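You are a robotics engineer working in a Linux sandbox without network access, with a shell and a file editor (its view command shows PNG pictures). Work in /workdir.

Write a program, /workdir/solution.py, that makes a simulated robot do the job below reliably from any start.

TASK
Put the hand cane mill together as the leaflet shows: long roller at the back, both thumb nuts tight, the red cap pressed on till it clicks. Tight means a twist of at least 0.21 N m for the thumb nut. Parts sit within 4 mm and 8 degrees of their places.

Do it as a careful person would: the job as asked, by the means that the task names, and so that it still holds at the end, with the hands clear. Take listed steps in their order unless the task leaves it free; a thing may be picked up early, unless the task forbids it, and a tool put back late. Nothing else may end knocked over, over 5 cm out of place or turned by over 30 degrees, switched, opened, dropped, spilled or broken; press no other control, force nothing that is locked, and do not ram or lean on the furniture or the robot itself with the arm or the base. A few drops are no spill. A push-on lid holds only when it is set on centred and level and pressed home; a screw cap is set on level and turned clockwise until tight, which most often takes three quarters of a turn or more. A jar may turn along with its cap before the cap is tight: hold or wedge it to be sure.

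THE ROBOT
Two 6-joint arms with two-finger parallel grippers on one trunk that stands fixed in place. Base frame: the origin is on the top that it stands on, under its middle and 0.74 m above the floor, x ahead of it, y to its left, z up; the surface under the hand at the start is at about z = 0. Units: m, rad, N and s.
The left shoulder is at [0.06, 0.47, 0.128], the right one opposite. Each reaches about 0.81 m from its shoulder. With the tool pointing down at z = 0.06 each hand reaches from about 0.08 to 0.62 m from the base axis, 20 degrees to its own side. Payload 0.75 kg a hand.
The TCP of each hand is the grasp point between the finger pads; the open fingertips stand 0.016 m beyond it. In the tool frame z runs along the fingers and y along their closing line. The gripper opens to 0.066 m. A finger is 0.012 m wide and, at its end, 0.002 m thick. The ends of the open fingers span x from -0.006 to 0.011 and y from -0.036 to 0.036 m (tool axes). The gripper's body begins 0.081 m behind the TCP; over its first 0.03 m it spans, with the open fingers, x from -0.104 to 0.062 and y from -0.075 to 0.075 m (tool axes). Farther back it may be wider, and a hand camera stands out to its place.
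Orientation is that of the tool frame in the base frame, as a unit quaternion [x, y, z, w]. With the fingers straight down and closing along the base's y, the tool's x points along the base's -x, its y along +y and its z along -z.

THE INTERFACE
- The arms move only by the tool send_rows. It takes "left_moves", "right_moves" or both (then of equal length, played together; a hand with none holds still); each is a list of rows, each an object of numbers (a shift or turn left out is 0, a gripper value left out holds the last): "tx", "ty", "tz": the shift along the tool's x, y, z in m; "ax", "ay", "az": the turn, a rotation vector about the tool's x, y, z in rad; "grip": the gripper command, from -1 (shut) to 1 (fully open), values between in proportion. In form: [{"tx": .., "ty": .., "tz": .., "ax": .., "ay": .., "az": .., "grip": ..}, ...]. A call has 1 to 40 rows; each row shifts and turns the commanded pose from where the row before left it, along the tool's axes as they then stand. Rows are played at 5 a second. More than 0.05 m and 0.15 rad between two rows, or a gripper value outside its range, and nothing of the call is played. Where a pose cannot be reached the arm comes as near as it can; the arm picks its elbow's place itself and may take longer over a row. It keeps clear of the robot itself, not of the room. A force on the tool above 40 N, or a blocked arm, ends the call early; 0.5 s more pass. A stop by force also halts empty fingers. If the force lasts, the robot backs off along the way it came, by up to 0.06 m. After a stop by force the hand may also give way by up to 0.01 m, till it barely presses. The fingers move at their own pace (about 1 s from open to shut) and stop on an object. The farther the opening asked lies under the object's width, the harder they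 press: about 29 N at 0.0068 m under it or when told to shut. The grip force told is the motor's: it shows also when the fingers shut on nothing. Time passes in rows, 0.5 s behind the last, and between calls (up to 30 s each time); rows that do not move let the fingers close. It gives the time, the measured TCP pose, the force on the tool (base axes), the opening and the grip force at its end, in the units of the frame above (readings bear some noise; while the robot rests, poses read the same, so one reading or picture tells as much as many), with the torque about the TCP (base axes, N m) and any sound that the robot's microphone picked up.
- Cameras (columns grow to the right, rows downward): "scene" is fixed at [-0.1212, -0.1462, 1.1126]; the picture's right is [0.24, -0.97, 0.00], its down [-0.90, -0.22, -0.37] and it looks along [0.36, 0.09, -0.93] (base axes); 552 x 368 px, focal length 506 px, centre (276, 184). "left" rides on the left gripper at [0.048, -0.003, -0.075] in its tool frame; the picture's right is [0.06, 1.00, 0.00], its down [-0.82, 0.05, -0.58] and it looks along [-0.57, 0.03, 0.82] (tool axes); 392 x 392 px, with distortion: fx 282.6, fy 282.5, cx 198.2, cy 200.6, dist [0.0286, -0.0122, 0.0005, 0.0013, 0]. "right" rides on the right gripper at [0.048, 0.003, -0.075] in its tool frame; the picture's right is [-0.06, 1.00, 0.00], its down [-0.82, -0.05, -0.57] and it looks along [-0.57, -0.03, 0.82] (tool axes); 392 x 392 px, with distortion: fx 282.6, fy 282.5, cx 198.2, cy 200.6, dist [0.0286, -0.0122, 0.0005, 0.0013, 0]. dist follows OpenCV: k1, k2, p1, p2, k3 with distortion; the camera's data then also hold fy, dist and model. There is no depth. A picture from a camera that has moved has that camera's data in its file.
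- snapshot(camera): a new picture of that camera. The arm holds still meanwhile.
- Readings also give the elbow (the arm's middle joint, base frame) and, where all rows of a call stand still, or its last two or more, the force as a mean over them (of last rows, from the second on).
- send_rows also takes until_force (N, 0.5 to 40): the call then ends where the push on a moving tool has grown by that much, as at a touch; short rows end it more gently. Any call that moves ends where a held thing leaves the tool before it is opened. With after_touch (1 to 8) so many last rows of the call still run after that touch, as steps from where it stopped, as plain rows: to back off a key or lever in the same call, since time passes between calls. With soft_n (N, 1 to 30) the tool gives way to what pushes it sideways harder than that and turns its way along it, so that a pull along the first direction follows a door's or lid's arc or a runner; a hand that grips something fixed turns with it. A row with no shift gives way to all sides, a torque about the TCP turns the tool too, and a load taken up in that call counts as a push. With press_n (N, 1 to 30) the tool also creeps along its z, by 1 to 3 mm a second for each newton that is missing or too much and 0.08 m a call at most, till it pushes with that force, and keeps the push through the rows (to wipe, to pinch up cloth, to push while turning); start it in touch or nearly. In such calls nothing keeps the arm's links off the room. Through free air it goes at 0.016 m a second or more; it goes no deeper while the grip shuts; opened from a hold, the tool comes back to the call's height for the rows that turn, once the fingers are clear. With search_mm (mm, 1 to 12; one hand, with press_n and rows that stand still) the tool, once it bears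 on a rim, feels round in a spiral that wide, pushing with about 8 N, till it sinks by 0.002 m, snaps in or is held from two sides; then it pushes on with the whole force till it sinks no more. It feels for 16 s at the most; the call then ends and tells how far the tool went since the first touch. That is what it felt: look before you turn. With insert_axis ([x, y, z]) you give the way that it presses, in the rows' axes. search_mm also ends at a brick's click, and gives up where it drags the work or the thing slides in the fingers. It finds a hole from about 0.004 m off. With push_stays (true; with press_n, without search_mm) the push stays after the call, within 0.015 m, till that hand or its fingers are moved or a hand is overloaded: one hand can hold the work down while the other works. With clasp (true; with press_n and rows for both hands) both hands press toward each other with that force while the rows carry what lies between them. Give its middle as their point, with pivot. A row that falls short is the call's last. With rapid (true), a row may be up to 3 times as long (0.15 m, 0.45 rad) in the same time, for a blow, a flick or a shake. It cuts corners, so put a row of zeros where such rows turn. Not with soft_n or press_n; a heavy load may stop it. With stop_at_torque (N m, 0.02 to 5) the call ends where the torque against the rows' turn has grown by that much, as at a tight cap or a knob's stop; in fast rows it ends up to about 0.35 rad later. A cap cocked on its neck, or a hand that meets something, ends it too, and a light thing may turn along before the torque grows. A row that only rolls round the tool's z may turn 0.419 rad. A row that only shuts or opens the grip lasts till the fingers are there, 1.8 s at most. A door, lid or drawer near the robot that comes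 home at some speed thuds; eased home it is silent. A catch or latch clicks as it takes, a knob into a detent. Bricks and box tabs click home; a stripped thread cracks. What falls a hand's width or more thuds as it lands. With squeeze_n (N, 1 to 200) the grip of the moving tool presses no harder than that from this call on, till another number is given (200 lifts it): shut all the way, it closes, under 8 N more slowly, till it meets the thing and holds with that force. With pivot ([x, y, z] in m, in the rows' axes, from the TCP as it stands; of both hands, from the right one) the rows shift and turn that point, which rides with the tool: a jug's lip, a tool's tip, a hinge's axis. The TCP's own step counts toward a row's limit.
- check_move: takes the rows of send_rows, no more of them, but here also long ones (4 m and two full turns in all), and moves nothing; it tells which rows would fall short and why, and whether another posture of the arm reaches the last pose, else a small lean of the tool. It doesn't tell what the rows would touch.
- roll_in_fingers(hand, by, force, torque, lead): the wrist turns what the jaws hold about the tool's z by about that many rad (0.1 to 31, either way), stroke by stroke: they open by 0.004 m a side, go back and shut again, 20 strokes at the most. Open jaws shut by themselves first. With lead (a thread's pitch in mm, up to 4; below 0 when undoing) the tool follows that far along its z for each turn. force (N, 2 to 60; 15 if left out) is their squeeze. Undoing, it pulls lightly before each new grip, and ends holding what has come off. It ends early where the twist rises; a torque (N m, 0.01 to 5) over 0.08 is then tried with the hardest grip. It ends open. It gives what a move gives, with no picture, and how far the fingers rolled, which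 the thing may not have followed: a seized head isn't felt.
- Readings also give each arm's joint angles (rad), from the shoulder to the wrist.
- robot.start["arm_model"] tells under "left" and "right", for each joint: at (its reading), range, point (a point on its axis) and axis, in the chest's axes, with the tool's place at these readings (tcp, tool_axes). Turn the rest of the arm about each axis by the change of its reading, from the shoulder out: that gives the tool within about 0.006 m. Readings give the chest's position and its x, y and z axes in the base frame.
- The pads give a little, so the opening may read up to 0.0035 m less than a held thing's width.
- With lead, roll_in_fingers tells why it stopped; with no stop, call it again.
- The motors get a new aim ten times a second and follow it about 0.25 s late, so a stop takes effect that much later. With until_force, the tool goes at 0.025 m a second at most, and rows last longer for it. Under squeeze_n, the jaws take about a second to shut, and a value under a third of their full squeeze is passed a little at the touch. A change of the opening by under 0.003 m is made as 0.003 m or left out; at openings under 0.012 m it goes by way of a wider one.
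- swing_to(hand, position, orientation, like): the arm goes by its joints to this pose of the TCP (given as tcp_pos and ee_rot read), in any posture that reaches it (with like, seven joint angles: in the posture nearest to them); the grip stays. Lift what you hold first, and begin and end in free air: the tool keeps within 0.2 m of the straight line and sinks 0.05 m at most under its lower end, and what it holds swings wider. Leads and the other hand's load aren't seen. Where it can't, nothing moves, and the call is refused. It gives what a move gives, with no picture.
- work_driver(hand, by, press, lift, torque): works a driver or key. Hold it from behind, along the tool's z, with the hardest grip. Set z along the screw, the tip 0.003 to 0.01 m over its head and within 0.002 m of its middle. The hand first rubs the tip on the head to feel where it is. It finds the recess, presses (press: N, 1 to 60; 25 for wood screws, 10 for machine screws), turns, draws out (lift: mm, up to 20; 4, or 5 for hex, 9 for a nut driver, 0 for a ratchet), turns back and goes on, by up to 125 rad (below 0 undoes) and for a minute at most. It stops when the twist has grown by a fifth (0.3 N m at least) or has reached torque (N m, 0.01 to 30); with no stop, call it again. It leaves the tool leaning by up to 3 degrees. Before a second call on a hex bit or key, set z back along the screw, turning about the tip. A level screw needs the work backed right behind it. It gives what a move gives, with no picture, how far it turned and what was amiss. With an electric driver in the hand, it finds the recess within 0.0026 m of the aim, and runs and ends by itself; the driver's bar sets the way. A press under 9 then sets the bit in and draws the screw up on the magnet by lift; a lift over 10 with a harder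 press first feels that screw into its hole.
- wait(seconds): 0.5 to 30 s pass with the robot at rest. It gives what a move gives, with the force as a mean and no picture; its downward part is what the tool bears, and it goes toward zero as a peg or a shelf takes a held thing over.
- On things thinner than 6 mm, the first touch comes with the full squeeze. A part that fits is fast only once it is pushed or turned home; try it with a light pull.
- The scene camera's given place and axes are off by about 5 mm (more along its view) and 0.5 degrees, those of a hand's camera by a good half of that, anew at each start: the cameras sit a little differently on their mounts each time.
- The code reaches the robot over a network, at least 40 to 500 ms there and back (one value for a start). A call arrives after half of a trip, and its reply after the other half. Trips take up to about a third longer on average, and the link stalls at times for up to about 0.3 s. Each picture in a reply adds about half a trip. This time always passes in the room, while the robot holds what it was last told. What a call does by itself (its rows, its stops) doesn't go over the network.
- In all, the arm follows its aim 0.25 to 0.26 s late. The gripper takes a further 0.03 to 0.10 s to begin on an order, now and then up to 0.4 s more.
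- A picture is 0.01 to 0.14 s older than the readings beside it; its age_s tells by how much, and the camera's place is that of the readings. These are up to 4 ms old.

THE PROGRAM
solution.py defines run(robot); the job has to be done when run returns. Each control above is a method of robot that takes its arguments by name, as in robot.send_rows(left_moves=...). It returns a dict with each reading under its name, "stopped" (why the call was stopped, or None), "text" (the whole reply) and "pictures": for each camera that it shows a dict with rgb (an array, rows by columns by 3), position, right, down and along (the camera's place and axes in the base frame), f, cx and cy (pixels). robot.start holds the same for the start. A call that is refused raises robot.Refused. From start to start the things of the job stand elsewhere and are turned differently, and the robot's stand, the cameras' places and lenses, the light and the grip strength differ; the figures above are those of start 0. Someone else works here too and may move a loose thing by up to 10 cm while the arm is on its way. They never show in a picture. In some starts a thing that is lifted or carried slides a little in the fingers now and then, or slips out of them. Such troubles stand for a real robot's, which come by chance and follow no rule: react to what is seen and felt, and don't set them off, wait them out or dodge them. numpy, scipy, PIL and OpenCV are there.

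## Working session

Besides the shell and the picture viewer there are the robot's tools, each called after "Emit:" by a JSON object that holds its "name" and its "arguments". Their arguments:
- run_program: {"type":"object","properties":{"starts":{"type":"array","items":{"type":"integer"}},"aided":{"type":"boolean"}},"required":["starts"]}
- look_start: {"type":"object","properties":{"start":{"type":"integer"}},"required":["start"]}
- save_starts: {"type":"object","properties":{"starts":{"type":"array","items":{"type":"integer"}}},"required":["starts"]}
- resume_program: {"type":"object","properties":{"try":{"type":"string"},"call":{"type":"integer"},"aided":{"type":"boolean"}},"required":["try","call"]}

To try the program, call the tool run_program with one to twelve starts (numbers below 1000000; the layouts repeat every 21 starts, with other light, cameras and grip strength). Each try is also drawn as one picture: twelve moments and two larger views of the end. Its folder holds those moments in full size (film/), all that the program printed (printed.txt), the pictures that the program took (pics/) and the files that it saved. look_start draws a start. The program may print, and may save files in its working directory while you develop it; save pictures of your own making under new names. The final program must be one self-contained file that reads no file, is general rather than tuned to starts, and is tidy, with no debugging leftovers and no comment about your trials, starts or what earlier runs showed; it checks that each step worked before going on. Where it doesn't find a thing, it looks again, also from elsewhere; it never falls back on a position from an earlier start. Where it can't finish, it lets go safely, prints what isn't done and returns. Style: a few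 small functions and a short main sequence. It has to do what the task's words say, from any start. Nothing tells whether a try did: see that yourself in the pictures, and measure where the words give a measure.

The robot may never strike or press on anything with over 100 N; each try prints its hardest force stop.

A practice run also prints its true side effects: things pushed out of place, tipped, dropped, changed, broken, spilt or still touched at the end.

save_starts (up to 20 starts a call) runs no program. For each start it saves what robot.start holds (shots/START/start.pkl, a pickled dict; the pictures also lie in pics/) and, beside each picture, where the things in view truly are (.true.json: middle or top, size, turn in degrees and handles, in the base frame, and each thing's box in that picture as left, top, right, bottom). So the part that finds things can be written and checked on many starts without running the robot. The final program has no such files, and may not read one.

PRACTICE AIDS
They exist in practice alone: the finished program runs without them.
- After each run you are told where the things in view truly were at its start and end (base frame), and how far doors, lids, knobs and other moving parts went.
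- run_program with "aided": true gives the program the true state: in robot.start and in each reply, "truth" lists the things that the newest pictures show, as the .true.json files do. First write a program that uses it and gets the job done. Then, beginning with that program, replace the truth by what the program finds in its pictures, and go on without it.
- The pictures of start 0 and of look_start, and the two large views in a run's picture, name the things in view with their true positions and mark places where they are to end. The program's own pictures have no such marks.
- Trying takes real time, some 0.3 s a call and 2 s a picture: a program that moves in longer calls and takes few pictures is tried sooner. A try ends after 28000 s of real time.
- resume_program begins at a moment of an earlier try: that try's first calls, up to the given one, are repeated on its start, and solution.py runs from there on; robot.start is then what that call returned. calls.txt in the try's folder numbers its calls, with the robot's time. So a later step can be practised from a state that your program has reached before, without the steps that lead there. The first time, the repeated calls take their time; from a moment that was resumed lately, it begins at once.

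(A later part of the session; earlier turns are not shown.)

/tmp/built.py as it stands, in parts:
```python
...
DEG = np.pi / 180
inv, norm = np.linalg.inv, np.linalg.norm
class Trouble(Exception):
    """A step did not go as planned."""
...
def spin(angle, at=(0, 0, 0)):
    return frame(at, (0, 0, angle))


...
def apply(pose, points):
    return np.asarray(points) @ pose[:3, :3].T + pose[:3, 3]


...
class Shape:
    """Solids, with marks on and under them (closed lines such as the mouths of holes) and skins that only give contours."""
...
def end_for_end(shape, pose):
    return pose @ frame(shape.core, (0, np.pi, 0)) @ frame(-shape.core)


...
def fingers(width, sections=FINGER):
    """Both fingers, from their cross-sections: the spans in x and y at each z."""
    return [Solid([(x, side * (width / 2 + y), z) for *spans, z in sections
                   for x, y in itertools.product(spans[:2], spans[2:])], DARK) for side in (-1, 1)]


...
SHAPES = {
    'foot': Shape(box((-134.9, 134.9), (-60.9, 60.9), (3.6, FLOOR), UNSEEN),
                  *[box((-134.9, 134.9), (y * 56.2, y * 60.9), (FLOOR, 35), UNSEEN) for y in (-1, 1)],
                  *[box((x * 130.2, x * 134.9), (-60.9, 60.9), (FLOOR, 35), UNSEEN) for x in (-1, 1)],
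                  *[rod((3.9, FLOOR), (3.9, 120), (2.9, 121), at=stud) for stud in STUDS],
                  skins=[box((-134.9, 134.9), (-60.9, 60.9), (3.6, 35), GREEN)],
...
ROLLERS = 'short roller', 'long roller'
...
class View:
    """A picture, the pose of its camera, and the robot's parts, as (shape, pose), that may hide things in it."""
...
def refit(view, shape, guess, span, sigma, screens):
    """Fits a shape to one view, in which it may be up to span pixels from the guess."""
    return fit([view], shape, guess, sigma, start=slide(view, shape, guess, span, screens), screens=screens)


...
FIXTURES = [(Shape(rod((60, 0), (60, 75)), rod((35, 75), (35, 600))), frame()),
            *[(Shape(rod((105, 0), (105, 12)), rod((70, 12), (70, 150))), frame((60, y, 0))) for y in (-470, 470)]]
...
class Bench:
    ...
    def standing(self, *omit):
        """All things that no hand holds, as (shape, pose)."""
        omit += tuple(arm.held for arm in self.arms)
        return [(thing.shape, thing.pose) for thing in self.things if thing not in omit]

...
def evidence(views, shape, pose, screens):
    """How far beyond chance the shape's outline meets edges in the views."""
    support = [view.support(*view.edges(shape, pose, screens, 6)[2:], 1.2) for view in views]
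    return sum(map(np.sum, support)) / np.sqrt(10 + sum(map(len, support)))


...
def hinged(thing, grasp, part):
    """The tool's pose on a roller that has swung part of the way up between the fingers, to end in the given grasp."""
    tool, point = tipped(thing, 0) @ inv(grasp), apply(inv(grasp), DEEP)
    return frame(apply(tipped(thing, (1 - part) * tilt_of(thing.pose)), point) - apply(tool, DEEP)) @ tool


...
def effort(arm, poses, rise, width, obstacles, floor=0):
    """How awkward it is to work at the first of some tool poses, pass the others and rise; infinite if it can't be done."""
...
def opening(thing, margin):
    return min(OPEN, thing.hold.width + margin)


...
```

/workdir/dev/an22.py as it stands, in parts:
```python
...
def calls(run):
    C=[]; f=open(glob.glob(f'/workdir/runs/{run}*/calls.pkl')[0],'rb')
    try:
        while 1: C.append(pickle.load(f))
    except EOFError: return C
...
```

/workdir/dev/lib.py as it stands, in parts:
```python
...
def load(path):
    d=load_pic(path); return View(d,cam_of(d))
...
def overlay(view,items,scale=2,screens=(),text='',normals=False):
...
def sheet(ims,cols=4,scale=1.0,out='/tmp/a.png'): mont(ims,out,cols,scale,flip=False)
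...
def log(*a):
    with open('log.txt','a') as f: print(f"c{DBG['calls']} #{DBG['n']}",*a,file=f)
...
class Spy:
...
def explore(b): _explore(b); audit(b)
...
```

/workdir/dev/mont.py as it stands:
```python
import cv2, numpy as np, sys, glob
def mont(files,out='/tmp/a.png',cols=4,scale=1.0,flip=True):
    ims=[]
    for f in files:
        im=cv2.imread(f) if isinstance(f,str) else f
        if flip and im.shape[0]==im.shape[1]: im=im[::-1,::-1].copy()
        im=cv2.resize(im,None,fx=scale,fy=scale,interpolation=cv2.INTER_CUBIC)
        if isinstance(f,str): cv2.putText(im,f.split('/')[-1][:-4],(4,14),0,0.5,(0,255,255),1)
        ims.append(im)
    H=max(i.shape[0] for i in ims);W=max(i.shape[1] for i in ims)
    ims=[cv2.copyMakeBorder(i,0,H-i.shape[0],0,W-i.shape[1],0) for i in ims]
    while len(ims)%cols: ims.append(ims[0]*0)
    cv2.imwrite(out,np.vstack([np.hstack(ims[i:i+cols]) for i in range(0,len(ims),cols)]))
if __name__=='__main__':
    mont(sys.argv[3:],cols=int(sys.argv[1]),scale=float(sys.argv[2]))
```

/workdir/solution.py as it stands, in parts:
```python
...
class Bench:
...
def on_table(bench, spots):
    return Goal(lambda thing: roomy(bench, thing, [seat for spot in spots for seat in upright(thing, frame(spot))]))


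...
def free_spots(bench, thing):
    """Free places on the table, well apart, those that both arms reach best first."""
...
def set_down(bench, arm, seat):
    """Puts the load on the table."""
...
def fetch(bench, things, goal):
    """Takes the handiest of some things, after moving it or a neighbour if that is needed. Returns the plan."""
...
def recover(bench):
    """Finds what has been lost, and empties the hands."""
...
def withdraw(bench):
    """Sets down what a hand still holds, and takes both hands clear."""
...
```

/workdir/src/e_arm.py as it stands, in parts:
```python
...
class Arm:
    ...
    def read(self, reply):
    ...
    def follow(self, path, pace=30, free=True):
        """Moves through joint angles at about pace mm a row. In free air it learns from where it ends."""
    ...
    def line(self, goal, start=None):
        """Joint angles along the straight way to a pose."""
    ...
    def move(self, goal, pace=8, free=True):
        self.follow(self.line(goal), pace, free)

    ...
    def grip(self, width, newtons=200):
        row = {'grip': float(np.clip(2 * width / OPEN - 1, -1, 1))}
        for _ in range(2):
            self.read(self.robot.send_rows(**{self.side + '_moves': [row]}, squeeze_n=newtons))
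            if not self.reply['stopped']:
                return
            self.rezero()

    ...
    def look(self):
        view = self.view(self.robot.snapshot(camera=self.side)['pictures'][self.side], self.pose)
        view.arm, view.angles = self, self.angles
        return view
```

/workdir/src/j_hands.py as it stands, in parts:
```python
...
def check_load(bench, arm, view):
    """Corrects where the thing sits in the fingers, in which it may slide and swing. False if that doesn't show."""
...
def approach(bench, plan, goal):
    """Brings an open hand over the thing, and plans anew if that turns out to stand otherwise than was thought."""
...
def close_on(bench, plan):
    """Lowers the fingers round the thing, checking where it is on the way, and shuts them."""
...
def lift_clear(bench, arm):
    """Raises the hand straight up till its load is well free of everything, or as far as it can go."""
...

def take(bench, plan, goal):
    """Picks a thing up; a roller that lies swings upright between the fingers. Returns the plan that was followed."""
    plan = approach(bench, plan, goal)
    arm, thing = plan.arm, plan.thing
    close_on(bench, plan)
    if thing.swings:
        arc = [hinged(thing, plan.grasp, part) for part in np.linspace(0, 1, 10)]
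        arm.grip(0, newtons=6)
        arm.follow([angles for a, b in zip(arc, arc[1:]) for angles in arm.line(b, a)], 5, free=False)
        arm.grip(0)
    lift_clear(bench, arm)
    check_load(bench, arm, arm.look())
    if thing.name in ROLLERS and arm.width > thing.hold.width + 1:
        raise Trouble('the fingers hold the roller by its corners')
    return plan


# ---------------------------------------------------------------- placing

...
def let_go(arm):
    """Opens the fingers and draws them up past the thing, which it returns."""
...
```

```bash
cd /workdir/dev; export OMP_NUM_THREADS=1 OPENBLAS_NUM_THREADS=1; cat > t41.py <<'E'
from lib import *
L=pickle.load(open('lying.pkl','rb'))
def mk(r):
    pic,cam=r['view']; return View(pic,cam,[(Shape(*fingers(r['width'])),r['pose'])])
ims=[]
for n,r in L:
    t=r['things'][r['thing']]; v=mk(r); sh=SHAPES[t['name']]
    scr=[(SHAPES[o['name']],o['pose']) for k,o in enumerate(r['things']) if k!=r['thing']]
    pose=r['before'][0]; res=[]
    for e in (pose,end_for_end(sh,pose)):
        f=refit(v,sh,e,r['span'],r['sigma'],scr); res.append((f,evidence([v],sh,f.pose,scr)))
    print(n,t['name'],r['span'],r['before'][1],[(round(f.quality,2),f.count,round(e,2)) for f,e in res],(apply(res[0][0].pose,sh.core)-apply(res[1][0].pose,sh.core)).round(0))
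    if t['name']=='short roller': ims.append(overlay(v,[(sh,res[0][0].pose)],1,scr,n))
sheet(ims[:30],6,0.8)
E
python3 t41.py
```

```text
040_start34 short roller 25 False [(np.float64(0.68), 275, np.float64(5.25)), (np.float64(0.7), 249, np.float64(5.05))] [ 0.  0. -0.]
040_start34 short roller 8 True [(np.float64(0.66), 253, np.float64(3.88)), (np.float64(0.66), 223, np.float64(4.12))] [ 0. -0. -0.]
040_start34 short roller 8 True [(np.float64(0.63), 240, np.float64(4.39)), (np.float64(0.67), 193, np.float64(4.73))] [ 0. -0. -0.]
040_start34 long roller 25 False [(np.float64(0.48), 62, np.float64(1.29)), (0, 0, np.float64(0.0))] [-9. -1. -1.]
040_start34 long roller 8 True [(np.float64(0.24), 148, np.float64(0.98)), (np.float64(0.21), 77, np.float64(0.34))] [-2.  1. -1.]
040_start34 long roller 25 False [(np.float64(0.35), 109, np.float64(1.46)), (0, 0, np.float64(0.0))] [ 1. -0.  3.]
040_start34 long roller 8 True [(np.float64(0.32), 205, np.float64(1.2)), (np.float64(0.6), 125, np.float64(2.16))] [-1. -4. -0.]
040_start34 long roller 8 True [(np.float64(0.43), 205, np.float64(2.17)), (np.float64(0.51), 218, np.float64(2.51))] [ 1. -0.  0.]
040_start34 long roller 25 False [(np.float64(0.59), 149, np.float64(3.53)), (np.float64(0.4), 64, np.float64(0.87))] [ 0. -0. -0.]
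040_start34 long roller 8 True [(np.float64(0.76), 209, np.float64(4.67)), (np.float64(0.63), 127, np.float64(2.45))] [-0.  0.  0.]
040_start34 long roller 8 True [(np.float64(0.8), 224, np.float64(5.02)), (np.float64(0.78), 204, np.float64(3.82))] [ 0. -0.  0.]
041_start40 short roller 25 False [(np.float64(0.65), 286, np.float64(4.31)), (np.float64(0.5), 263, np.float64(3.51))] [ 2. -0. -2.]
041_start40 short roller 8 True [(np.float64(0.56), 198, np.float64(2.33)), (np.float64(0.58), 176, np.float64(2.1))] [ 0.  0. -0.]
041_start40 short roller 8 True [(np.float64(0.7), 226, np.float64(4.08)), (np.float64(0.72), 181, np.float64(3.66))] [-0. -0.  0.]
041_start42 short roller 25 False [(np.float64(0.66), 261, np.float64(5.58)), (np.float64(0.71), 223, np.float64(5.76))] [-0.  0. -0.]
041_start42 short roller 8 True [(np.float64(0.66), 219, np.float64(4.06)), (np.float64(0.75), 177, np.float64(4.63))] [0. 0. 0.]
041_start42 short roller 8 True [(np.float64(0.59), 225, np.float64(4.09)), (np.float64(0.62), 199, np.float64(3.73))] [-0. -0. -0.]
041_start43 short roller 25 False [(np.float64(0.53), 116, np.float64(1.9)), (np.float64(0.76), 93, np.float64(2.16))] [-0. -0. -0.]
041_start43 short roller 8 True [(np.float64(0.54), 127, np.float64(2.54)), (np.float64(0.67), 112, np.float64(2.75))] [ 0. -0.  0.]
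041_start43 short roller 8 True [(np.float64(0.87), 165, np.float64(4.12)), (np.float64(0.89), 185, np.float64(4.54))] [0. 0. 0.]
041_start43 long roller 25 False [(np.float64(0.36), 63, np.float64(1.42)), (0, 0, np.float64(0.0))] [-4.  0. -0.]
041_start43 long roller 8 True [(np.float64(0.46), 117, np.float64(2.27)), (0, 0, np.float64(0.24))] [1. 1. 1.]
041_start43 long roller 8 True [(np.float64(0.54), 225, np.float64(3.89)), (np.float64(0.51), 153, np.float64(2.48))] [ 0. -0. -0.]
041_start45 short roller 25 False [(np.float64(0.54), 113, np.float64(1.81)), (np.float64(0.62), 83, np.float64(2.13))] [ 0. -1. -0.]
041_start45 short roller 8 True [(np.float64(0.48), 172, np.float64(2.6)), (np.float64(0.51), 137, np.float64(2.59))] [ 0.  0. -0.]
041_start45 short roller 8 True [(np.float64(0.46), 192, np.float64(1.78)), (np.float64(0.55), 157, np.float64(2.16))] [ 0. -0.  0.]
041_start47 short roller 25 False [(np.float64(0.71), 158, np.float64(3.48)), (np.float64(0.84), 131, np.float64(3.48))] [0. 0. 0.]
041_start47 short roller 8 True [(np.float64(0.68), 181, np.float64(3.68)), (np.float64(0.76), 154, np.float64(3.78))] [-0.  0.  0.]
041_start47 short roller 8 True [(np.float64(0.78), 236, np.float64(4.07)), (np.float64(0.84), 203, np.float64(3.94))] [-0.  0.  0.]
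041_start49 short roller 25 False [(np.float64(0.49), 169, np.float64(2.72)), (np.float64(0.54), 145, np.float64(2.95))] [-0.  0. -0.]
041_start49 short roller 8 True [(np.float64(0.43), 191, np.float64(2.74)), (np.float64(0.51), 160, np.float64(3.06))] [-0.  0. -0.]
041_start49 short roller 8 True [(np.float64(0.45), 240, np.float64(2.55)), (np.float64(0.49), 205, np.float64(2.65))] [-0. -0.  0.]
041_start50 short roller 25 False [(np.float64(0.66), 279, np.float64(5.6)), (np.float64(0.71), 252, np.float64(5.64))] [ 0. -0. -0.]
041_start50 short roller 8 True [(np.float64(0.69), 256, np.float64(4.75)), (np.float64(0.67), 226, np.float64(3.97))] [ 0. -0. -0.]
041_start50 short roller 8 True [(np.float64(0.62), 254, np.float64(5.52)), (np.float64(0.65), 204, np.float64(5.07))] [ 0. -0. -0.]
042_start52 short roller 25 False [(np.float64(0.54), 145, np.float64(2.66)), (np.float64(0.65), 120, np.float64(2.31))] [-0.  0.  0.]
042_start52 short roller 8 True [(np.float64(0.58), 170, np.float64(3.4)), (np.float64(0.66), 146, np.float64(3.02))] [-0.  0.  0.]
042_start52 short roller 8 True [(np.float64(0.55), 178, np.float64(2.3)), (np.float64(0.7), 151, np.float64(2.82))] [ 0.  1. -0.]
042_start52 long roller 25 False [(np.float64(0.43), 202, np.float64(2.51)), (np.float64(0.52), 122, np.float64(2.33))] [-0. -0. -1.]
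042_start52 long roller 8 True [(np.float64(0.44), 231, np.float64(2.62)), (np.float64(0.52), 133, np.float64(2.24))] [-0. -0.  0.]
042_start52 long roller 8 True [(np.float64(0.48), 300, np.float64(3.22)), (np.float64(0.6), 163, np.float64(3.34))] [-0.  0.  0.]
042_start52 long roller 25 False [(np.float64(0.44), 205, np.float64(2.69)), (np.float64(0.52), 122, np.float64(2.46))] [-0. -0.  0.]
042_start52 long roller 8 True [(np.float64(0.38), 230, np.float64(2.99)), (np.float64(0.49), 138, np.float64(2.28))] [0. 0. 0.]
042_start52 long roller 8 True [(np.float64(0.46), 303, np.float64(2.99)), (np.float64(0.64), 164, np.float64(3.64))] [0. 0. 0.]
042_start55 short roller 25 False [(np.float64(0.68), 288, np.float64(5.49)), (np.float64(0.7), 258, np.float64(5.28))] [-0.  0.  0.]
042_start55 short roller 8 True [(np.float64(0.63), 268, np.float64(3.98)), (np.float64(0.64), 239, np.float64(3.6))] [-0.  0.  0.]
042_start55 short roller 8 True [(np.float64(0.7), 269, np.float64(5.53)), (np.float64(0.74), 215, np.float64(5.43))] [-0.  0.  0.]
042_start55 long roller 25 False [(np.float64(0.38), 79, np.float64(1.46)), (0, 0, np.float64(0.0))] [-3. -0. -0.]
042_start55 long roller 8 True [(np.float64(0.44), 110, np.float64(2.06)), (0, 0, np.float64(0.18))] [-0.  0. -0.]
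042_start55 long roller 8 True [(np.float64(0.47), 236, np.float64(2.34)), (np.float64(0.43), 144, np.float64(1.56))] [-1.  3.  2.]
042_start55 long roller 25 False [(np.float64(0.72), 86, np.float64(3.02)), (0, 0, np.float64(0.0))] [-1.  2. -0.]
042_start55 long roller 8 True [(np.float64(0.64), 142, np.float64(4.11)), (np.float64(0.08), 23, np.float64(-0.05))] [ 1.  0. -0.]
042_start55 long roller 8 True [(np.float64(0.59), 242, np.float64(4.36)), (np.float64(0.6), 154, np.float64(2.75))] [ 1. -0. -1.]
042_start61 short roller 25 False [(np.float64(0.71), 283, np.float64(4.34)), (np.float64(0.66), 257, np.float64(3.95))] [-0.  0. -0.]
042_start61 short roller 8 True [(np.float64(0.64), 197, np.float64(2.48)), (np.float64(0.63), 182, np.float64(2.55))] [-0.  0.  0.]
042_start61 short roller 8 True [(np.float64(0.71), 235, np.float64(4.26)), (np.float64(0.75), 187, np.float64(3.91))] [ 0. -0. -0.]
```

View /tmp/a.png

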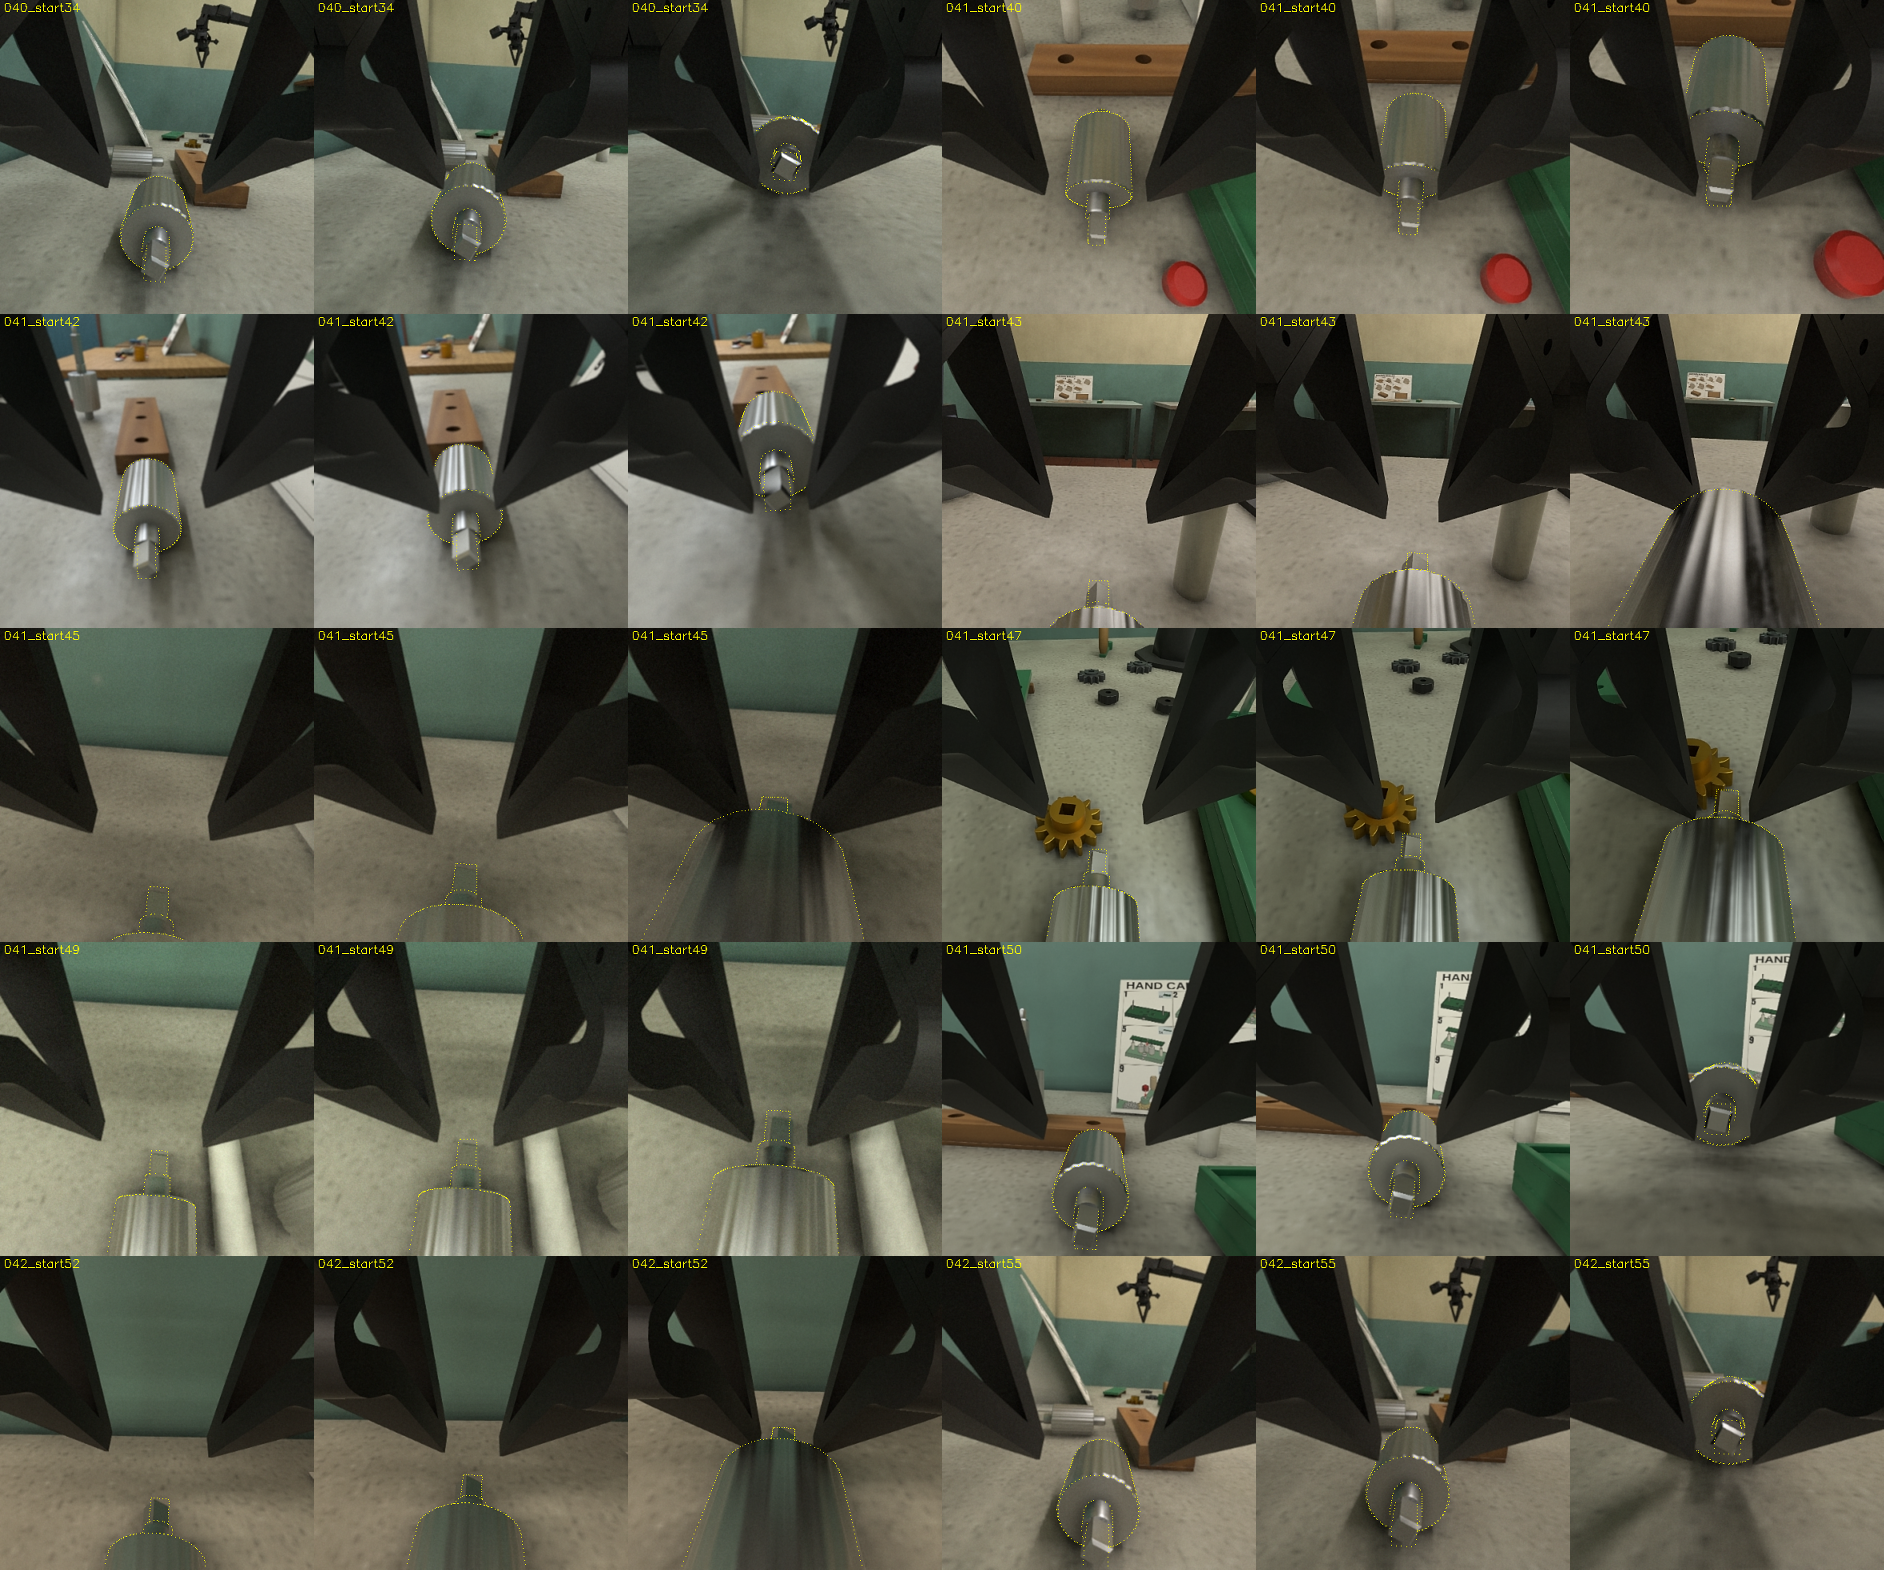

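```bash
cd /workdir/dev; export OMP_NUM_THREADS=1 OPENBLAS_NUM_THREADS=1; cat > t42.py <<'E'
import glob,pickle
def recs(path):
    with open(path,'rb') as f:
        while True:
            try: yield pickle.load(f)
            except EOFError: return
for p in sorted(glob.glob('../runs/0[34][0-9]_start*/calls.pkl')):
    R=list(recs(p))
    for i,(n,k,r) in enumerate(R):
        if n=='send_rows' and k.get('squeeze_n')==6:
            s='left' if 'left_moves' in k else 'right'
            print(p.split('/')[2],s,[round(R[j][2].get(s+'_grip_width',0)*1000,1) for j in range(i-1,min(i+6,len(R)))])
E
python3 t42.py
```

```text
031_start3 left [9.5, 9.7, 9.7, 9.7, 9.5, 9.5, 0]
032_start21 right [13.0, 13.4, 9.9, 9.9, 9.9, 9.5, 9.5]
032_start22 left [13.2, 13.4, 13.1, 12.1, 9.5, 9.5, 0]
032_start22 left [9.5, 9.8, 9.8, 9.8, 9.7, 9.5, 9.5]
032_start24 left [10.4, 10.2, 9.8, 9.7, 9.5, 9.5, 0]
032_start26 left [9.5, 9.9, 9.9, 9.9, 9.5, 9.5, 0]
032_start28 left [12.2, 12.2, 0.0, 0.0, 0.0, 0.0, 65.9]
032_start28 left [9.4, 9.7, 9.7, 9.7, 9.4, 9.4, 0]
032_start29 left [9.6, 9.6, 9.9, 9.6, 9.6, 9.6, 0]
032_start31 left [12.9, 13.3, 12.3, 12.3, 9.5, 9.5, 0]
032_start31 left [12.9, 13.6, 12.6, 12.6, 9.5, 9.5, 0]
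040_start34 left [9.5, 9.7, 9.8, 9.7, 9.5, 9.5, 0]
040_start34 left [13.0, 13.4, 0.0, 0.0, 0.0, 0.0, 65.5]
040_start34 left [9.5, 9.7, 9.7, 9.7, 9.5, 9.5, 0]
041_start40 left [10.8, 11.1, 9.7, 9.7, 9.5, 9.5, 0]
041_start42 right [12.9, 13.3, 9.9, 9.9, 9.9, 9.5, 9.5]
041_start43 left [13.2, 13.5, 13.2, 13.2, 12.6, 9.6, 0]
041_start43 left [9.6, 9.6, 9.9, 9.9, 9.6, 9.6, 9.6]
041_start45 left [9.5, 9.7, 9.7, 9.7, 9.5, 9.5, 0]
041_start47 left [9.6, 9.6, 9.6, 9.6, 9.6, 9.6, 0]
041_start49 left [9.5, 9.7, 9.7, 9.7, 9.5, 9.5, 0]
041_start50 left [9.4, 9.7, 9.7, 9.7, 9.4, 9.4, 0]
042_start52 left [12.9, 13.3, 9.9, 9.9, 9.5, 9.5, 0]
042_start52 left [12.9, 13.3, 0.0, 0.0, 0.0, 0.0, 66.0]
042_start52 left [13.3, 13.6, 10.5, 10.2, 9.5, 9.5, 0]
042_start55 left [9.6, 9.6, 9.9, 9.6, 9.6, 9.3, 0]
042_start55 left [13.0, 13.3, 0.0, 0.0, 0.0, 0.0, 66.0]
042_start55 left [9.6, 9.6, 9.6, 9.6, 9.6, 9.6, 0]
042_start61 left [10.9, 11.2, 9.9, 9.6, 9.6, 9.6, 0]
```

```bash
cd /workdir/dev; export OMP_NUM_THREADS=1 OPENBLAS_NUM_THREADS=1; cat > t43.py <<'E'
import glob,pickle,numpy as np
def recs(path):
    with open(path,'rb') as f:
        while True:
            try: yield pickle.load(f)
            except EOFError: return
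for run in ('032_start28','040_start34','042_start52','042_start55','041_start43'):
    R=list(recs(f'../runs/{run}/calls.pkl'))
    for i,(n,k,r) in enumerate(R):
        if n=='send_rows' and k.get('squeeze_n')==6:
            s='left' if 'left_moves' in k else 'right'
            print(run,i)
            for j in range(i-1,i+4):
                n,k,r=R[j]
                print('   ',n,len(k.get(s+'_moves',[])),round(r['time_s'],1),np.round(np.array(r[s+'_tcp_pos'])*1000),round(r[s+'_grip_width']*1000,1),r[s+'_grip_force'],r[s+'_contact_force'],r['stopped'],r.get('heard'))
E
python3 t43.py; grep -n "TROUBLE\|PLAN long\|SHIFT" ../runs/042_start5[25]/log.txt ../runs/040_start34/log.txt | cut -c1-200
```

```text
032_start28 478
    send_rows 1 970.3 [452. 457.  31.] 12.2 32.6 [-0.6, -0.8, 3.0] None None
    send_rows 1 971.1 [452. 457.  31.] 12.2 6.8 [3.8, -1.2, 3.5] None None
    send_rows 40 972.8 [454. 457.  40.] 0.0 11.0 [-2.9, -0.6, 0.9] stopped in row 4 (left hand): the held thing left the tool; the commanded pose is now the measured one None
    swing_to 0 973.6 [453. 457.  40.] 0.0 10.6 [-1.5, 0.7, -0.5] None None
    send_rows 1 974.3 [454. 457.  40.] 0.0 10.5 [2.8, 0.0, 0.3] None None
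032_start28 514
    send_rows 1 1048.5 [559. 462.  33.] 9.4 32.9 [7.2, 0.7, -0.7] None None
    send_rows 1 1049.8 [559. 462.  33.] 9.7 7.9 [3.4, 0.4, 0.1] None None
    send_rows 40 1058.4 [487. 458. 105.] 9.7 7.6 [7.6, -0.6, 0.9] None None
    send_rows 14 1061.8 [463. 456. 109.] 9.7 7.9 [6.7, 0.5, 3.7] None None
    send_rows 1 1063.0 [463. 456. 109.] 9.4 32.5 [6.8, -0.2, 1.4] None None
040_start34 309
    send_rows 1 696.1 [461. 356.  20.] 9.5 32.9 [0.4, 0.4, 0.4] None None
    send_rows 1 697.4 [460. 356.  21.] 9.7 7.2 [-0.7, 0.1, 0.0] None None
    send_rows 40 706.1 [458. 290.  90.] 9.8 7.5 [0.9, 1.7, -3.1] None None
    send_rows 11 709.0 [455. 263.  94.] 9.7 7.2 [0.6, 0.4, -7.0] None None
    send_rows 1 709.8 [456. 263.  94.] 9.5 32.9 [1.3, 0.1, -5.4] None None
040_start34 392
    send_rows 1 882.2 [570. 110.  38.] 13.0 32.7 [-4.2, 3.3, 0.5] None None
    send_rows 1 883.5 [570. 110.  38.] 13.4 8.4 [-4.1, 3.2, 2.5] None None
    send_rows 40 891.9 [525. 111. 112.] 0.0 6.5 [-1.0, 1.3, 0.2] stopped in row 36 (left hand): the held thing left the tool; the commanded pose is now the measured one None
    swing_to 0 892.8 [524. 111. 112.] 0.0 6.4 [1.4, 0.5, -1.4] None None
    send_rows 1 893.6 [524. 111. 112.] 0.0 6.4 [0.7, 0.0, -1.0] None None
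040_start34 429
    send_rows 1 989.2 [567. 138.  37.] 9.5 33.2 [6.0, -4.1, -0.8] None None
    send_rows 1 990.5 [567. 138.  37.] 9.7 7.4 [6.5, -5.5, -0.3] None None
    send_rows 40 999.2 [518. 146. 110.] 9.7 7.5 [6.7, -5.6, -3.4] None None
    send_rows 40 1007.9 [456. 153. 136.] 9.7 7.0 [4.1, -3.8, 1.7] None None
    send_rows 1 1009.2 [455. 153. 136.] 9.5 33.1 [5.4, -4.9, 0.4] None None
042_start52 381
    send_rows 1 896.5 [661. 446.  30.] 12.9 32.7 [-3.5, -0.6, 2.2] None None
    send_rows 1 897.5 [661. 446.  30.] 13.3 8.7 [-3.2, -0.3, 3.1] None None
    send_rows 40 906.2 [597. 453. 104.] 9.9 4.4 [8.8, -0.4, -0.7] None None
    send_rows 21 911.2 [564. 455. 110.] 9.9 4.7 [7.3, -0.8, -0.4] None None
    send_rows 1 912.1 [564. 456. 110.] 9.5 33.0 [6.2, 0.0, -1.6] None None
042_start52 432
    send_rows 1 994.2 [558. 412.  33.] 12.9 33.1 [-4.5, 0.4, 1.4] None None
    send_rows 1 995.6 [558. 412.  33.] 13.3 7.8 [-5.9, 1.2, 0.7] None None
    send_rows 40 1003.2 [512. 428. 104.] 0.0 25.7 [-4.8, 0.8, -1.1] stopped in row 32 (left hand): the held thing left the tool; the commanded pose is now the measured one None
    swing_to 0 1004.1 [511. 428. 105.] 0.0 25.4 [0.5, 0.7, -0.3] None None
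    send_rows 1 1005.1 [511. 428. 105.] 0.0 25.7 [0.4, -1.0, 0.4] None None
042_start52 467
    send_rows 1 1083.0 [550. 399.  30.] 13.3 33.2 [-2.7, 1.5, 3.5] None None
    send_rows 1 1084.5 [550. 399.  30.] 13.6 8.2 [-6.1, 1.3, 1.8] None None
    send_rows 40 1093.2 [495. 423. 110.] 10.5 4.2 [7.8, -0.8, -1.7] None None
    send_rows 29 1099.7 [446. 442. 124.] 10.2 3.6 [6.0, -1.2, -1.4] None None
    send_rows 1 1101.2 [446. 443. 124.] 9.5 32.6 [1.9, -0.3, -5.7] None None
042_start55 383
    send_rows 1 897.1 [460. 355.  19.] 9.6 32.7 [5.0, 0.8, -0.4] None None
    send_rows 1 898.4 [460. 355.  19.] 9.6 7.1 [5.4, -0.7, -0.2] None None
    send_rows 40 907.1 [458. 296.  89.] 9.9 7.5 [1.1, 1.0, -4.0] None None
    send_rows 13 910.3 [457. 264.  93.] 9.6 6.9 [-3.7, 1.4, -1.6] None None
    send_rows 1 911.1 [458. 263.  93.] 9.6 32.9 [-3.9, 1.4, 1.4] None None
042_start55 432
    send_rows 1 986.7 [564. 110.  38.] 13.0 33.2 [-6.8, 6.0, 0.8] None None
    send_rows 1 988.0 [564. 110.  38.] 13.3 7.8 [-4.0, 3.5, 2.3] None None
    send_rows 40 993.7 [538. 110.  93.] 0.0 4.6 [-0.1, 0.6, 0.2] stopped in row 24 (left hand): the held thing left the tool; the commanded pose is now the measured one None
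    swing_to 0 994.5 [539. 110.  94.] 0.0 4.4 [2.0, -2.6, 0.5] None None
    send_rows 1 995.3 [539. 110.  94.] 0.0 4.7 [1.8, -2.7, -0.1] None None
042_start55 468
    send_rows 1 1088.6 [576. 111.  39.] 9.6 32.7 [3.1, -2.8, -0.4] None None
    send_rows 1 1089.4 [576. 111.  39.] 9.6 7.4 [5.0, -4.0, 0.1] None None
    send_rows 40 1098.0 [525. 114. 112.] 9.6 7.3 [7.7, -7.4, -2.6] None None
    send_rows 40 1106.6 [464. 114. 138.] 9.6 7.0 [5.0, -4.5, 2.0] None None
    send_rows 1 1107.9 [463. 115. 137.] 9.6 33.0 [5.2, -6.0, 0.1] None None
041_start43 321
    send_rows 1 719.5 [180. 201.  38.] 13.2 25.1 [-0.5, 1.1, 10.5] None None
    send_rows 1 721.0 [180. 201.  38.] 13.5 5.8 [-1.0, 0.9, 8.4] None None
    send_rows 40 729.6 [230. 203. 102.] 13.2 5.8 [-4.8, 3.3, -2.4] None None
    send_rows 33 736.9 [281. 204. 115.] 13.2 5.2 [-3.0, 1.5, 4.1] None None
    send_rows 1 738.3 [281. 204. 115.] 12.6 25.0 [-4.1, 1.8, 2.4] None None
041_start43 375
    send_rows 1 831.2 [504. 256.  34.] 9.6 25.6 [2.0, -1.3, -0.4] None None
    send_rows 1 832.1 [504. 256.  34.] 9.6 5.4 [4.2, -4.0, -0.2] None None
    send_rows 40 840.8 [464. 255.  96.] 9.9 5.2 [4.1, -3.7, -3.7] None None
    send_rows 40 849.5 [396. 256. 127.] 9.9 5.6 [4.4, -3.5, 0.9] None None
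    send_rows 9 852.0 [385. 256. 128.] 9.6 5.3 [4.4, -2.4, 0.9] None None
../runs/042_start52/log.txt:129:c221 #40 TROUBLE the left arm stopped short
../runs/042_start52/log.txt:133:c243 #44 SHIFT bush [370.81 181.45   3.56]
../runs/042_start52/log.txt:293:c421 #89 PLAN long roller left 3.1 lean 0 [492.36 434.43  22.  ]
../runs/042_start52/log.txt:299:c435 #92 TROUBLE the left arm stopped short
../runs/042_start52/log.txt:303:c456 #96 PLAN long roller left 5.0 lean 0 [488.54 422.53  20.71]
../runs/042_start52/log.txt:606:c786 #160 SHIFT nut [ 133.52 -170.     11.  ]
../runs/042_start52/log.txt:614:c800 #164 TROUBLE the right arm stopped short
../runs/042_start55/log.txt:20:c151 #1 TROUBLE the cup is not where it should be
../runs/042_start55/log.txt:264:c421 #80 PLAN long roller left 10.6 lean 36 [502.26 116.6   22.  ]
../runs/042_start55/log.txt:270:c435 #83 TROUBLE the left arm stopped short
../runs/042_start55/log.txt:274:c457 #87 PLAN long roller left 10.5 lean 36 [509.55 119.84  22.25]
../runs/042_start55/log.txt:514:c686 #141 SHIFT nut [ 110.9  -344.24   11.  ]
../runs/042_start55/log.txt:578:c797 #159 SHIFT nut [  27.96 -334.8    11.  ]
../runs/040_start34/log.txt:258:c354 #75 PLAN long roller left 11.1 lean 45 [503.27 116.48  22.  ]
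../runs/040_start34/log.txt:261:c360 #77 TROUBLE the long roller is not where it should be
../runs/040_start34/log.txt:265:c380 #81 PLAN long roller left 11.1 lean 36 [502.97 116.57  22.15]
../runs/040_start34/log.txt:271:c395 #84 TROUBLE the left arm stopped short
../runs/040_start34/log.txt:275:c417 #88 PLAN long roller left 11.0 lean 36 [503.5  154.98  23.13]
../runs/040_start34/log.txt:533:c676 #146 TROUBLE the nut left the fingers
../runs/040_start34/log.txt:541:c706 #152 TROUBLE it found no way there; nothing moved
../runs/040_start34/log.txt:548:c720 #156 TROUBLE the nut left the fingers
../runs/040_start34/log.txt:552:c743 #160 SHIFT nut [ 111.24 -344.22   11.  ]
../runs/040_start34/log.txt:556:c749 #161 TROUBLE the right arm stopped short
../runs/040_start34/log.txt:558:c749 #161 SHIFT nut [ 110.72 -344.98   10.63]
../runs/040_start34/log.txt:623:c855 #177 SHIFT nut [  28.45 -334.73    6.9 ]
```

```bash
cd /workdir/dev; cp -r ../src /tmp/src_043; cat ed.py; python3 - <<'E'
from ed import *
f='../src/j_hands.py'
import os
print(os.path.exists(f))
s=open(f).read()
a=s.index("def take(bench, plan, goal):"); b=s.index("# ---------------------------------------------------------------- placing")
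new='''def find_flats(bench, arm):
    """Turns a roller where it is, in strokes, till the fingers lie on its square's flats. One that lies may have them at its other end."""
    thing, home, width = arm.held, arm.pose, opening(arm.held, 14)
    asides = (thing.pose @ spin(turn * DEG) @ inv(thing.pose) @ home for turn in (20, -20, 12, -12))
    aside = next((pose for pose in asides if effort(arm, [pose], 0, width, bench.standing() + FIXTURES) < np.inf), None)
    for _ in range(4):
        log('FLATS', arm.width, aside is not None)
        if aside is not None and arm.width > opening(thing, 1):
            arm.grip(width)
            arm.move(aside, 4, free=False)
            arm.grip(0)
            arm.move(home, 4, free=False)
    if not opening(thing, -2) < arm.width <= opening(thing, 1):
        arm.grasp = inv(arm.pose) @ (end_for_end(thing.shape, thing.pose) if thing.lying else thing.pose)
        let_go(arm)
        raise Trouble('the fingers find no flats on the roller')


def take(bench, plan, goal):
    """Picks a thing up; a roller that lies swings upright between the fingers. Returns the plan that was followed."""
    plan = approach(bench, plan, goal)
    arm, thing = plan.arm, plan.thing
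    close_on(bench, plan)
    if thing.name in ROLLERS:
        find_flats(bench, arm)
    if thing.swings:
        arc = [hinged(thing, plan.grasp, part) for part in np.linspace(0, 1, 10)]
        arm.grip(0, newtons=6)
        arm.follow([angles for a, b in zip(arc, arc[1:]) for angles in arm.line(b, a)], 5, free=False)
        arm.grip(0)
    lift_clear(bench, arm)
    check_load(bench, arm, arm.look())
    return plan


'''
open(f,'w').write(s[:a]+new+s[b:])
E
cat lay.py | head -30; grep -l "SHIFT.*roller\|22\.  *\] \[.*\]" ../runs/04[12]*/log.txt | tr '\n' ' '
```

```text
def sub(f,a,b,n=1):
    p='/workdir/src/'+f; s=open(p).read(); assert s.count(a)>=1,(f,a); open(p,'w').write(s.replace(a,b) if n==0 else s.replace(a,b,n))
def between(f,a,b,new):
    p='/workdir/src/'+f; s=open(p).read(); i=s.index(a); j=s.index(b,i); open(p,'w').write(s[:i]+new+s[j:])
True
import json,glob,pickle,numpy as np
SH={'L':np.array([0.06,0.47]),'R':np.array([0.06,-0.47])}
def things(s):
    out=[]
    fs=sorted(glob.glob(f'/workdir/shots/{s}/pics/*.true.json'),key=lambda f:'scene' not in f)
    for f in fs:
        for t in json.load(open(f))['things']:
            if not any(t['name']==o['name'] and np.linalg.norm(np.subtract(t['centre'],o['centre']))<0.005 for o in out): out.append(t)
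    return out
if __name__=='__main__':
  for s in range(20):
    T=things(s); f=[t for t in T if t['name']=='mill foot'][0]; c=np.array(f['centre'][:2])
    d={h:np.linalg.norm(c-SH[h]) for h in SH}
    st=pickle.load(open(f'shots/{s}/start.pkl','rb'))
    o=f"{s:2d} foot {c} {f['yaw']:.0f} L{d['L']:.2f} R{d['R']:.2f} |"
    for t in sorted(T,key=lambda t:t['name']):
        if t is f: continue
        p=np.array(t['centre'][:2]); e={h:np.linalg.norm(p-SH[h]) for h in SH}
        h=min(SH,key=lambda h:max(e[h],d[h])); m=max(e[h],d[h])
        o+=f" {t['name'].replace('short ','s').replace('long ','l').replace('strainer ','').replace('bearing ','').replace('thumb ','').replace('drive ','d')[:3]}{'*' if t['tilt']>20 else ''}{h}{e[h]*100:.0f}"
    print(o)
../runs/041_start40/log.txt ../runs/041_start42/log.txt ../runs/041_start43/log.txt ../runs/041_start45/log.txt ../runs/041_start47/log.txt ../runs/041_start49/log.txt ../runs/041_start50/log.txt ../runs/042_start52/log.txt ../runs/042_start55/log.txt ../runs/042_start61/log.txt 
```

```bash
cd /workdir; cat > dev/exp_flats.py <<'E'
import lib
from lib import *
_s=lib.sight
def sight(bench,arm,thing,span,sigma):
    first=not thing.known and not thing.lying and not getattr(thing,'spoilt',0) and thing.name in ROLLERS
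    _s(bench,arm,thing,span,sigma)
    if first: thing.spoilt=1; thing.pose=thing.pose@spin(42*DEG); log('SPOILT')
lib.sight=sight
def body(robot):
    b=Bench(robot); lib.explore(b)
    rollers=[t for t in b.things if t.name in ROLLERS]
    for t in rollers:
        if t.lying: t.pose=end_for_end(t.shape,t.pose); t.spoilt=1
    for t in sorted(rollers,key=lambda t:not t.lying):
        for k in range(4):
            try:
                lib.recover(b); log('=====',t.name,t.lying,t.middle)
                goal=on_table(b,free_spots(b,t)[:6])
                plan=lib.fetch(b,[t],goal)
                log('HELD',plan.arm.width); print(t.name,'held',plan.arm.width,'try',k)
                lib.set_down(b,plan.arm,plan.seat); break
            except (Trouble,robot.Refused) as e:
                print('trouble',t.name,e); log('TROUBLE',e)
    withdraw(b)
def run(robot):
    try: body(Spy(robot))
    except Exception:
        import traceback; log('CRASH',traceback.format_exc()); print(traceback.format_exc())
E
printf "import sys; sys.path.insert(0,'/workdir/dev')\nfrom exp_flats import run\n" > solution.py; cd dev; python3 -c "import exp_flats"
```

```text
(no output)
```

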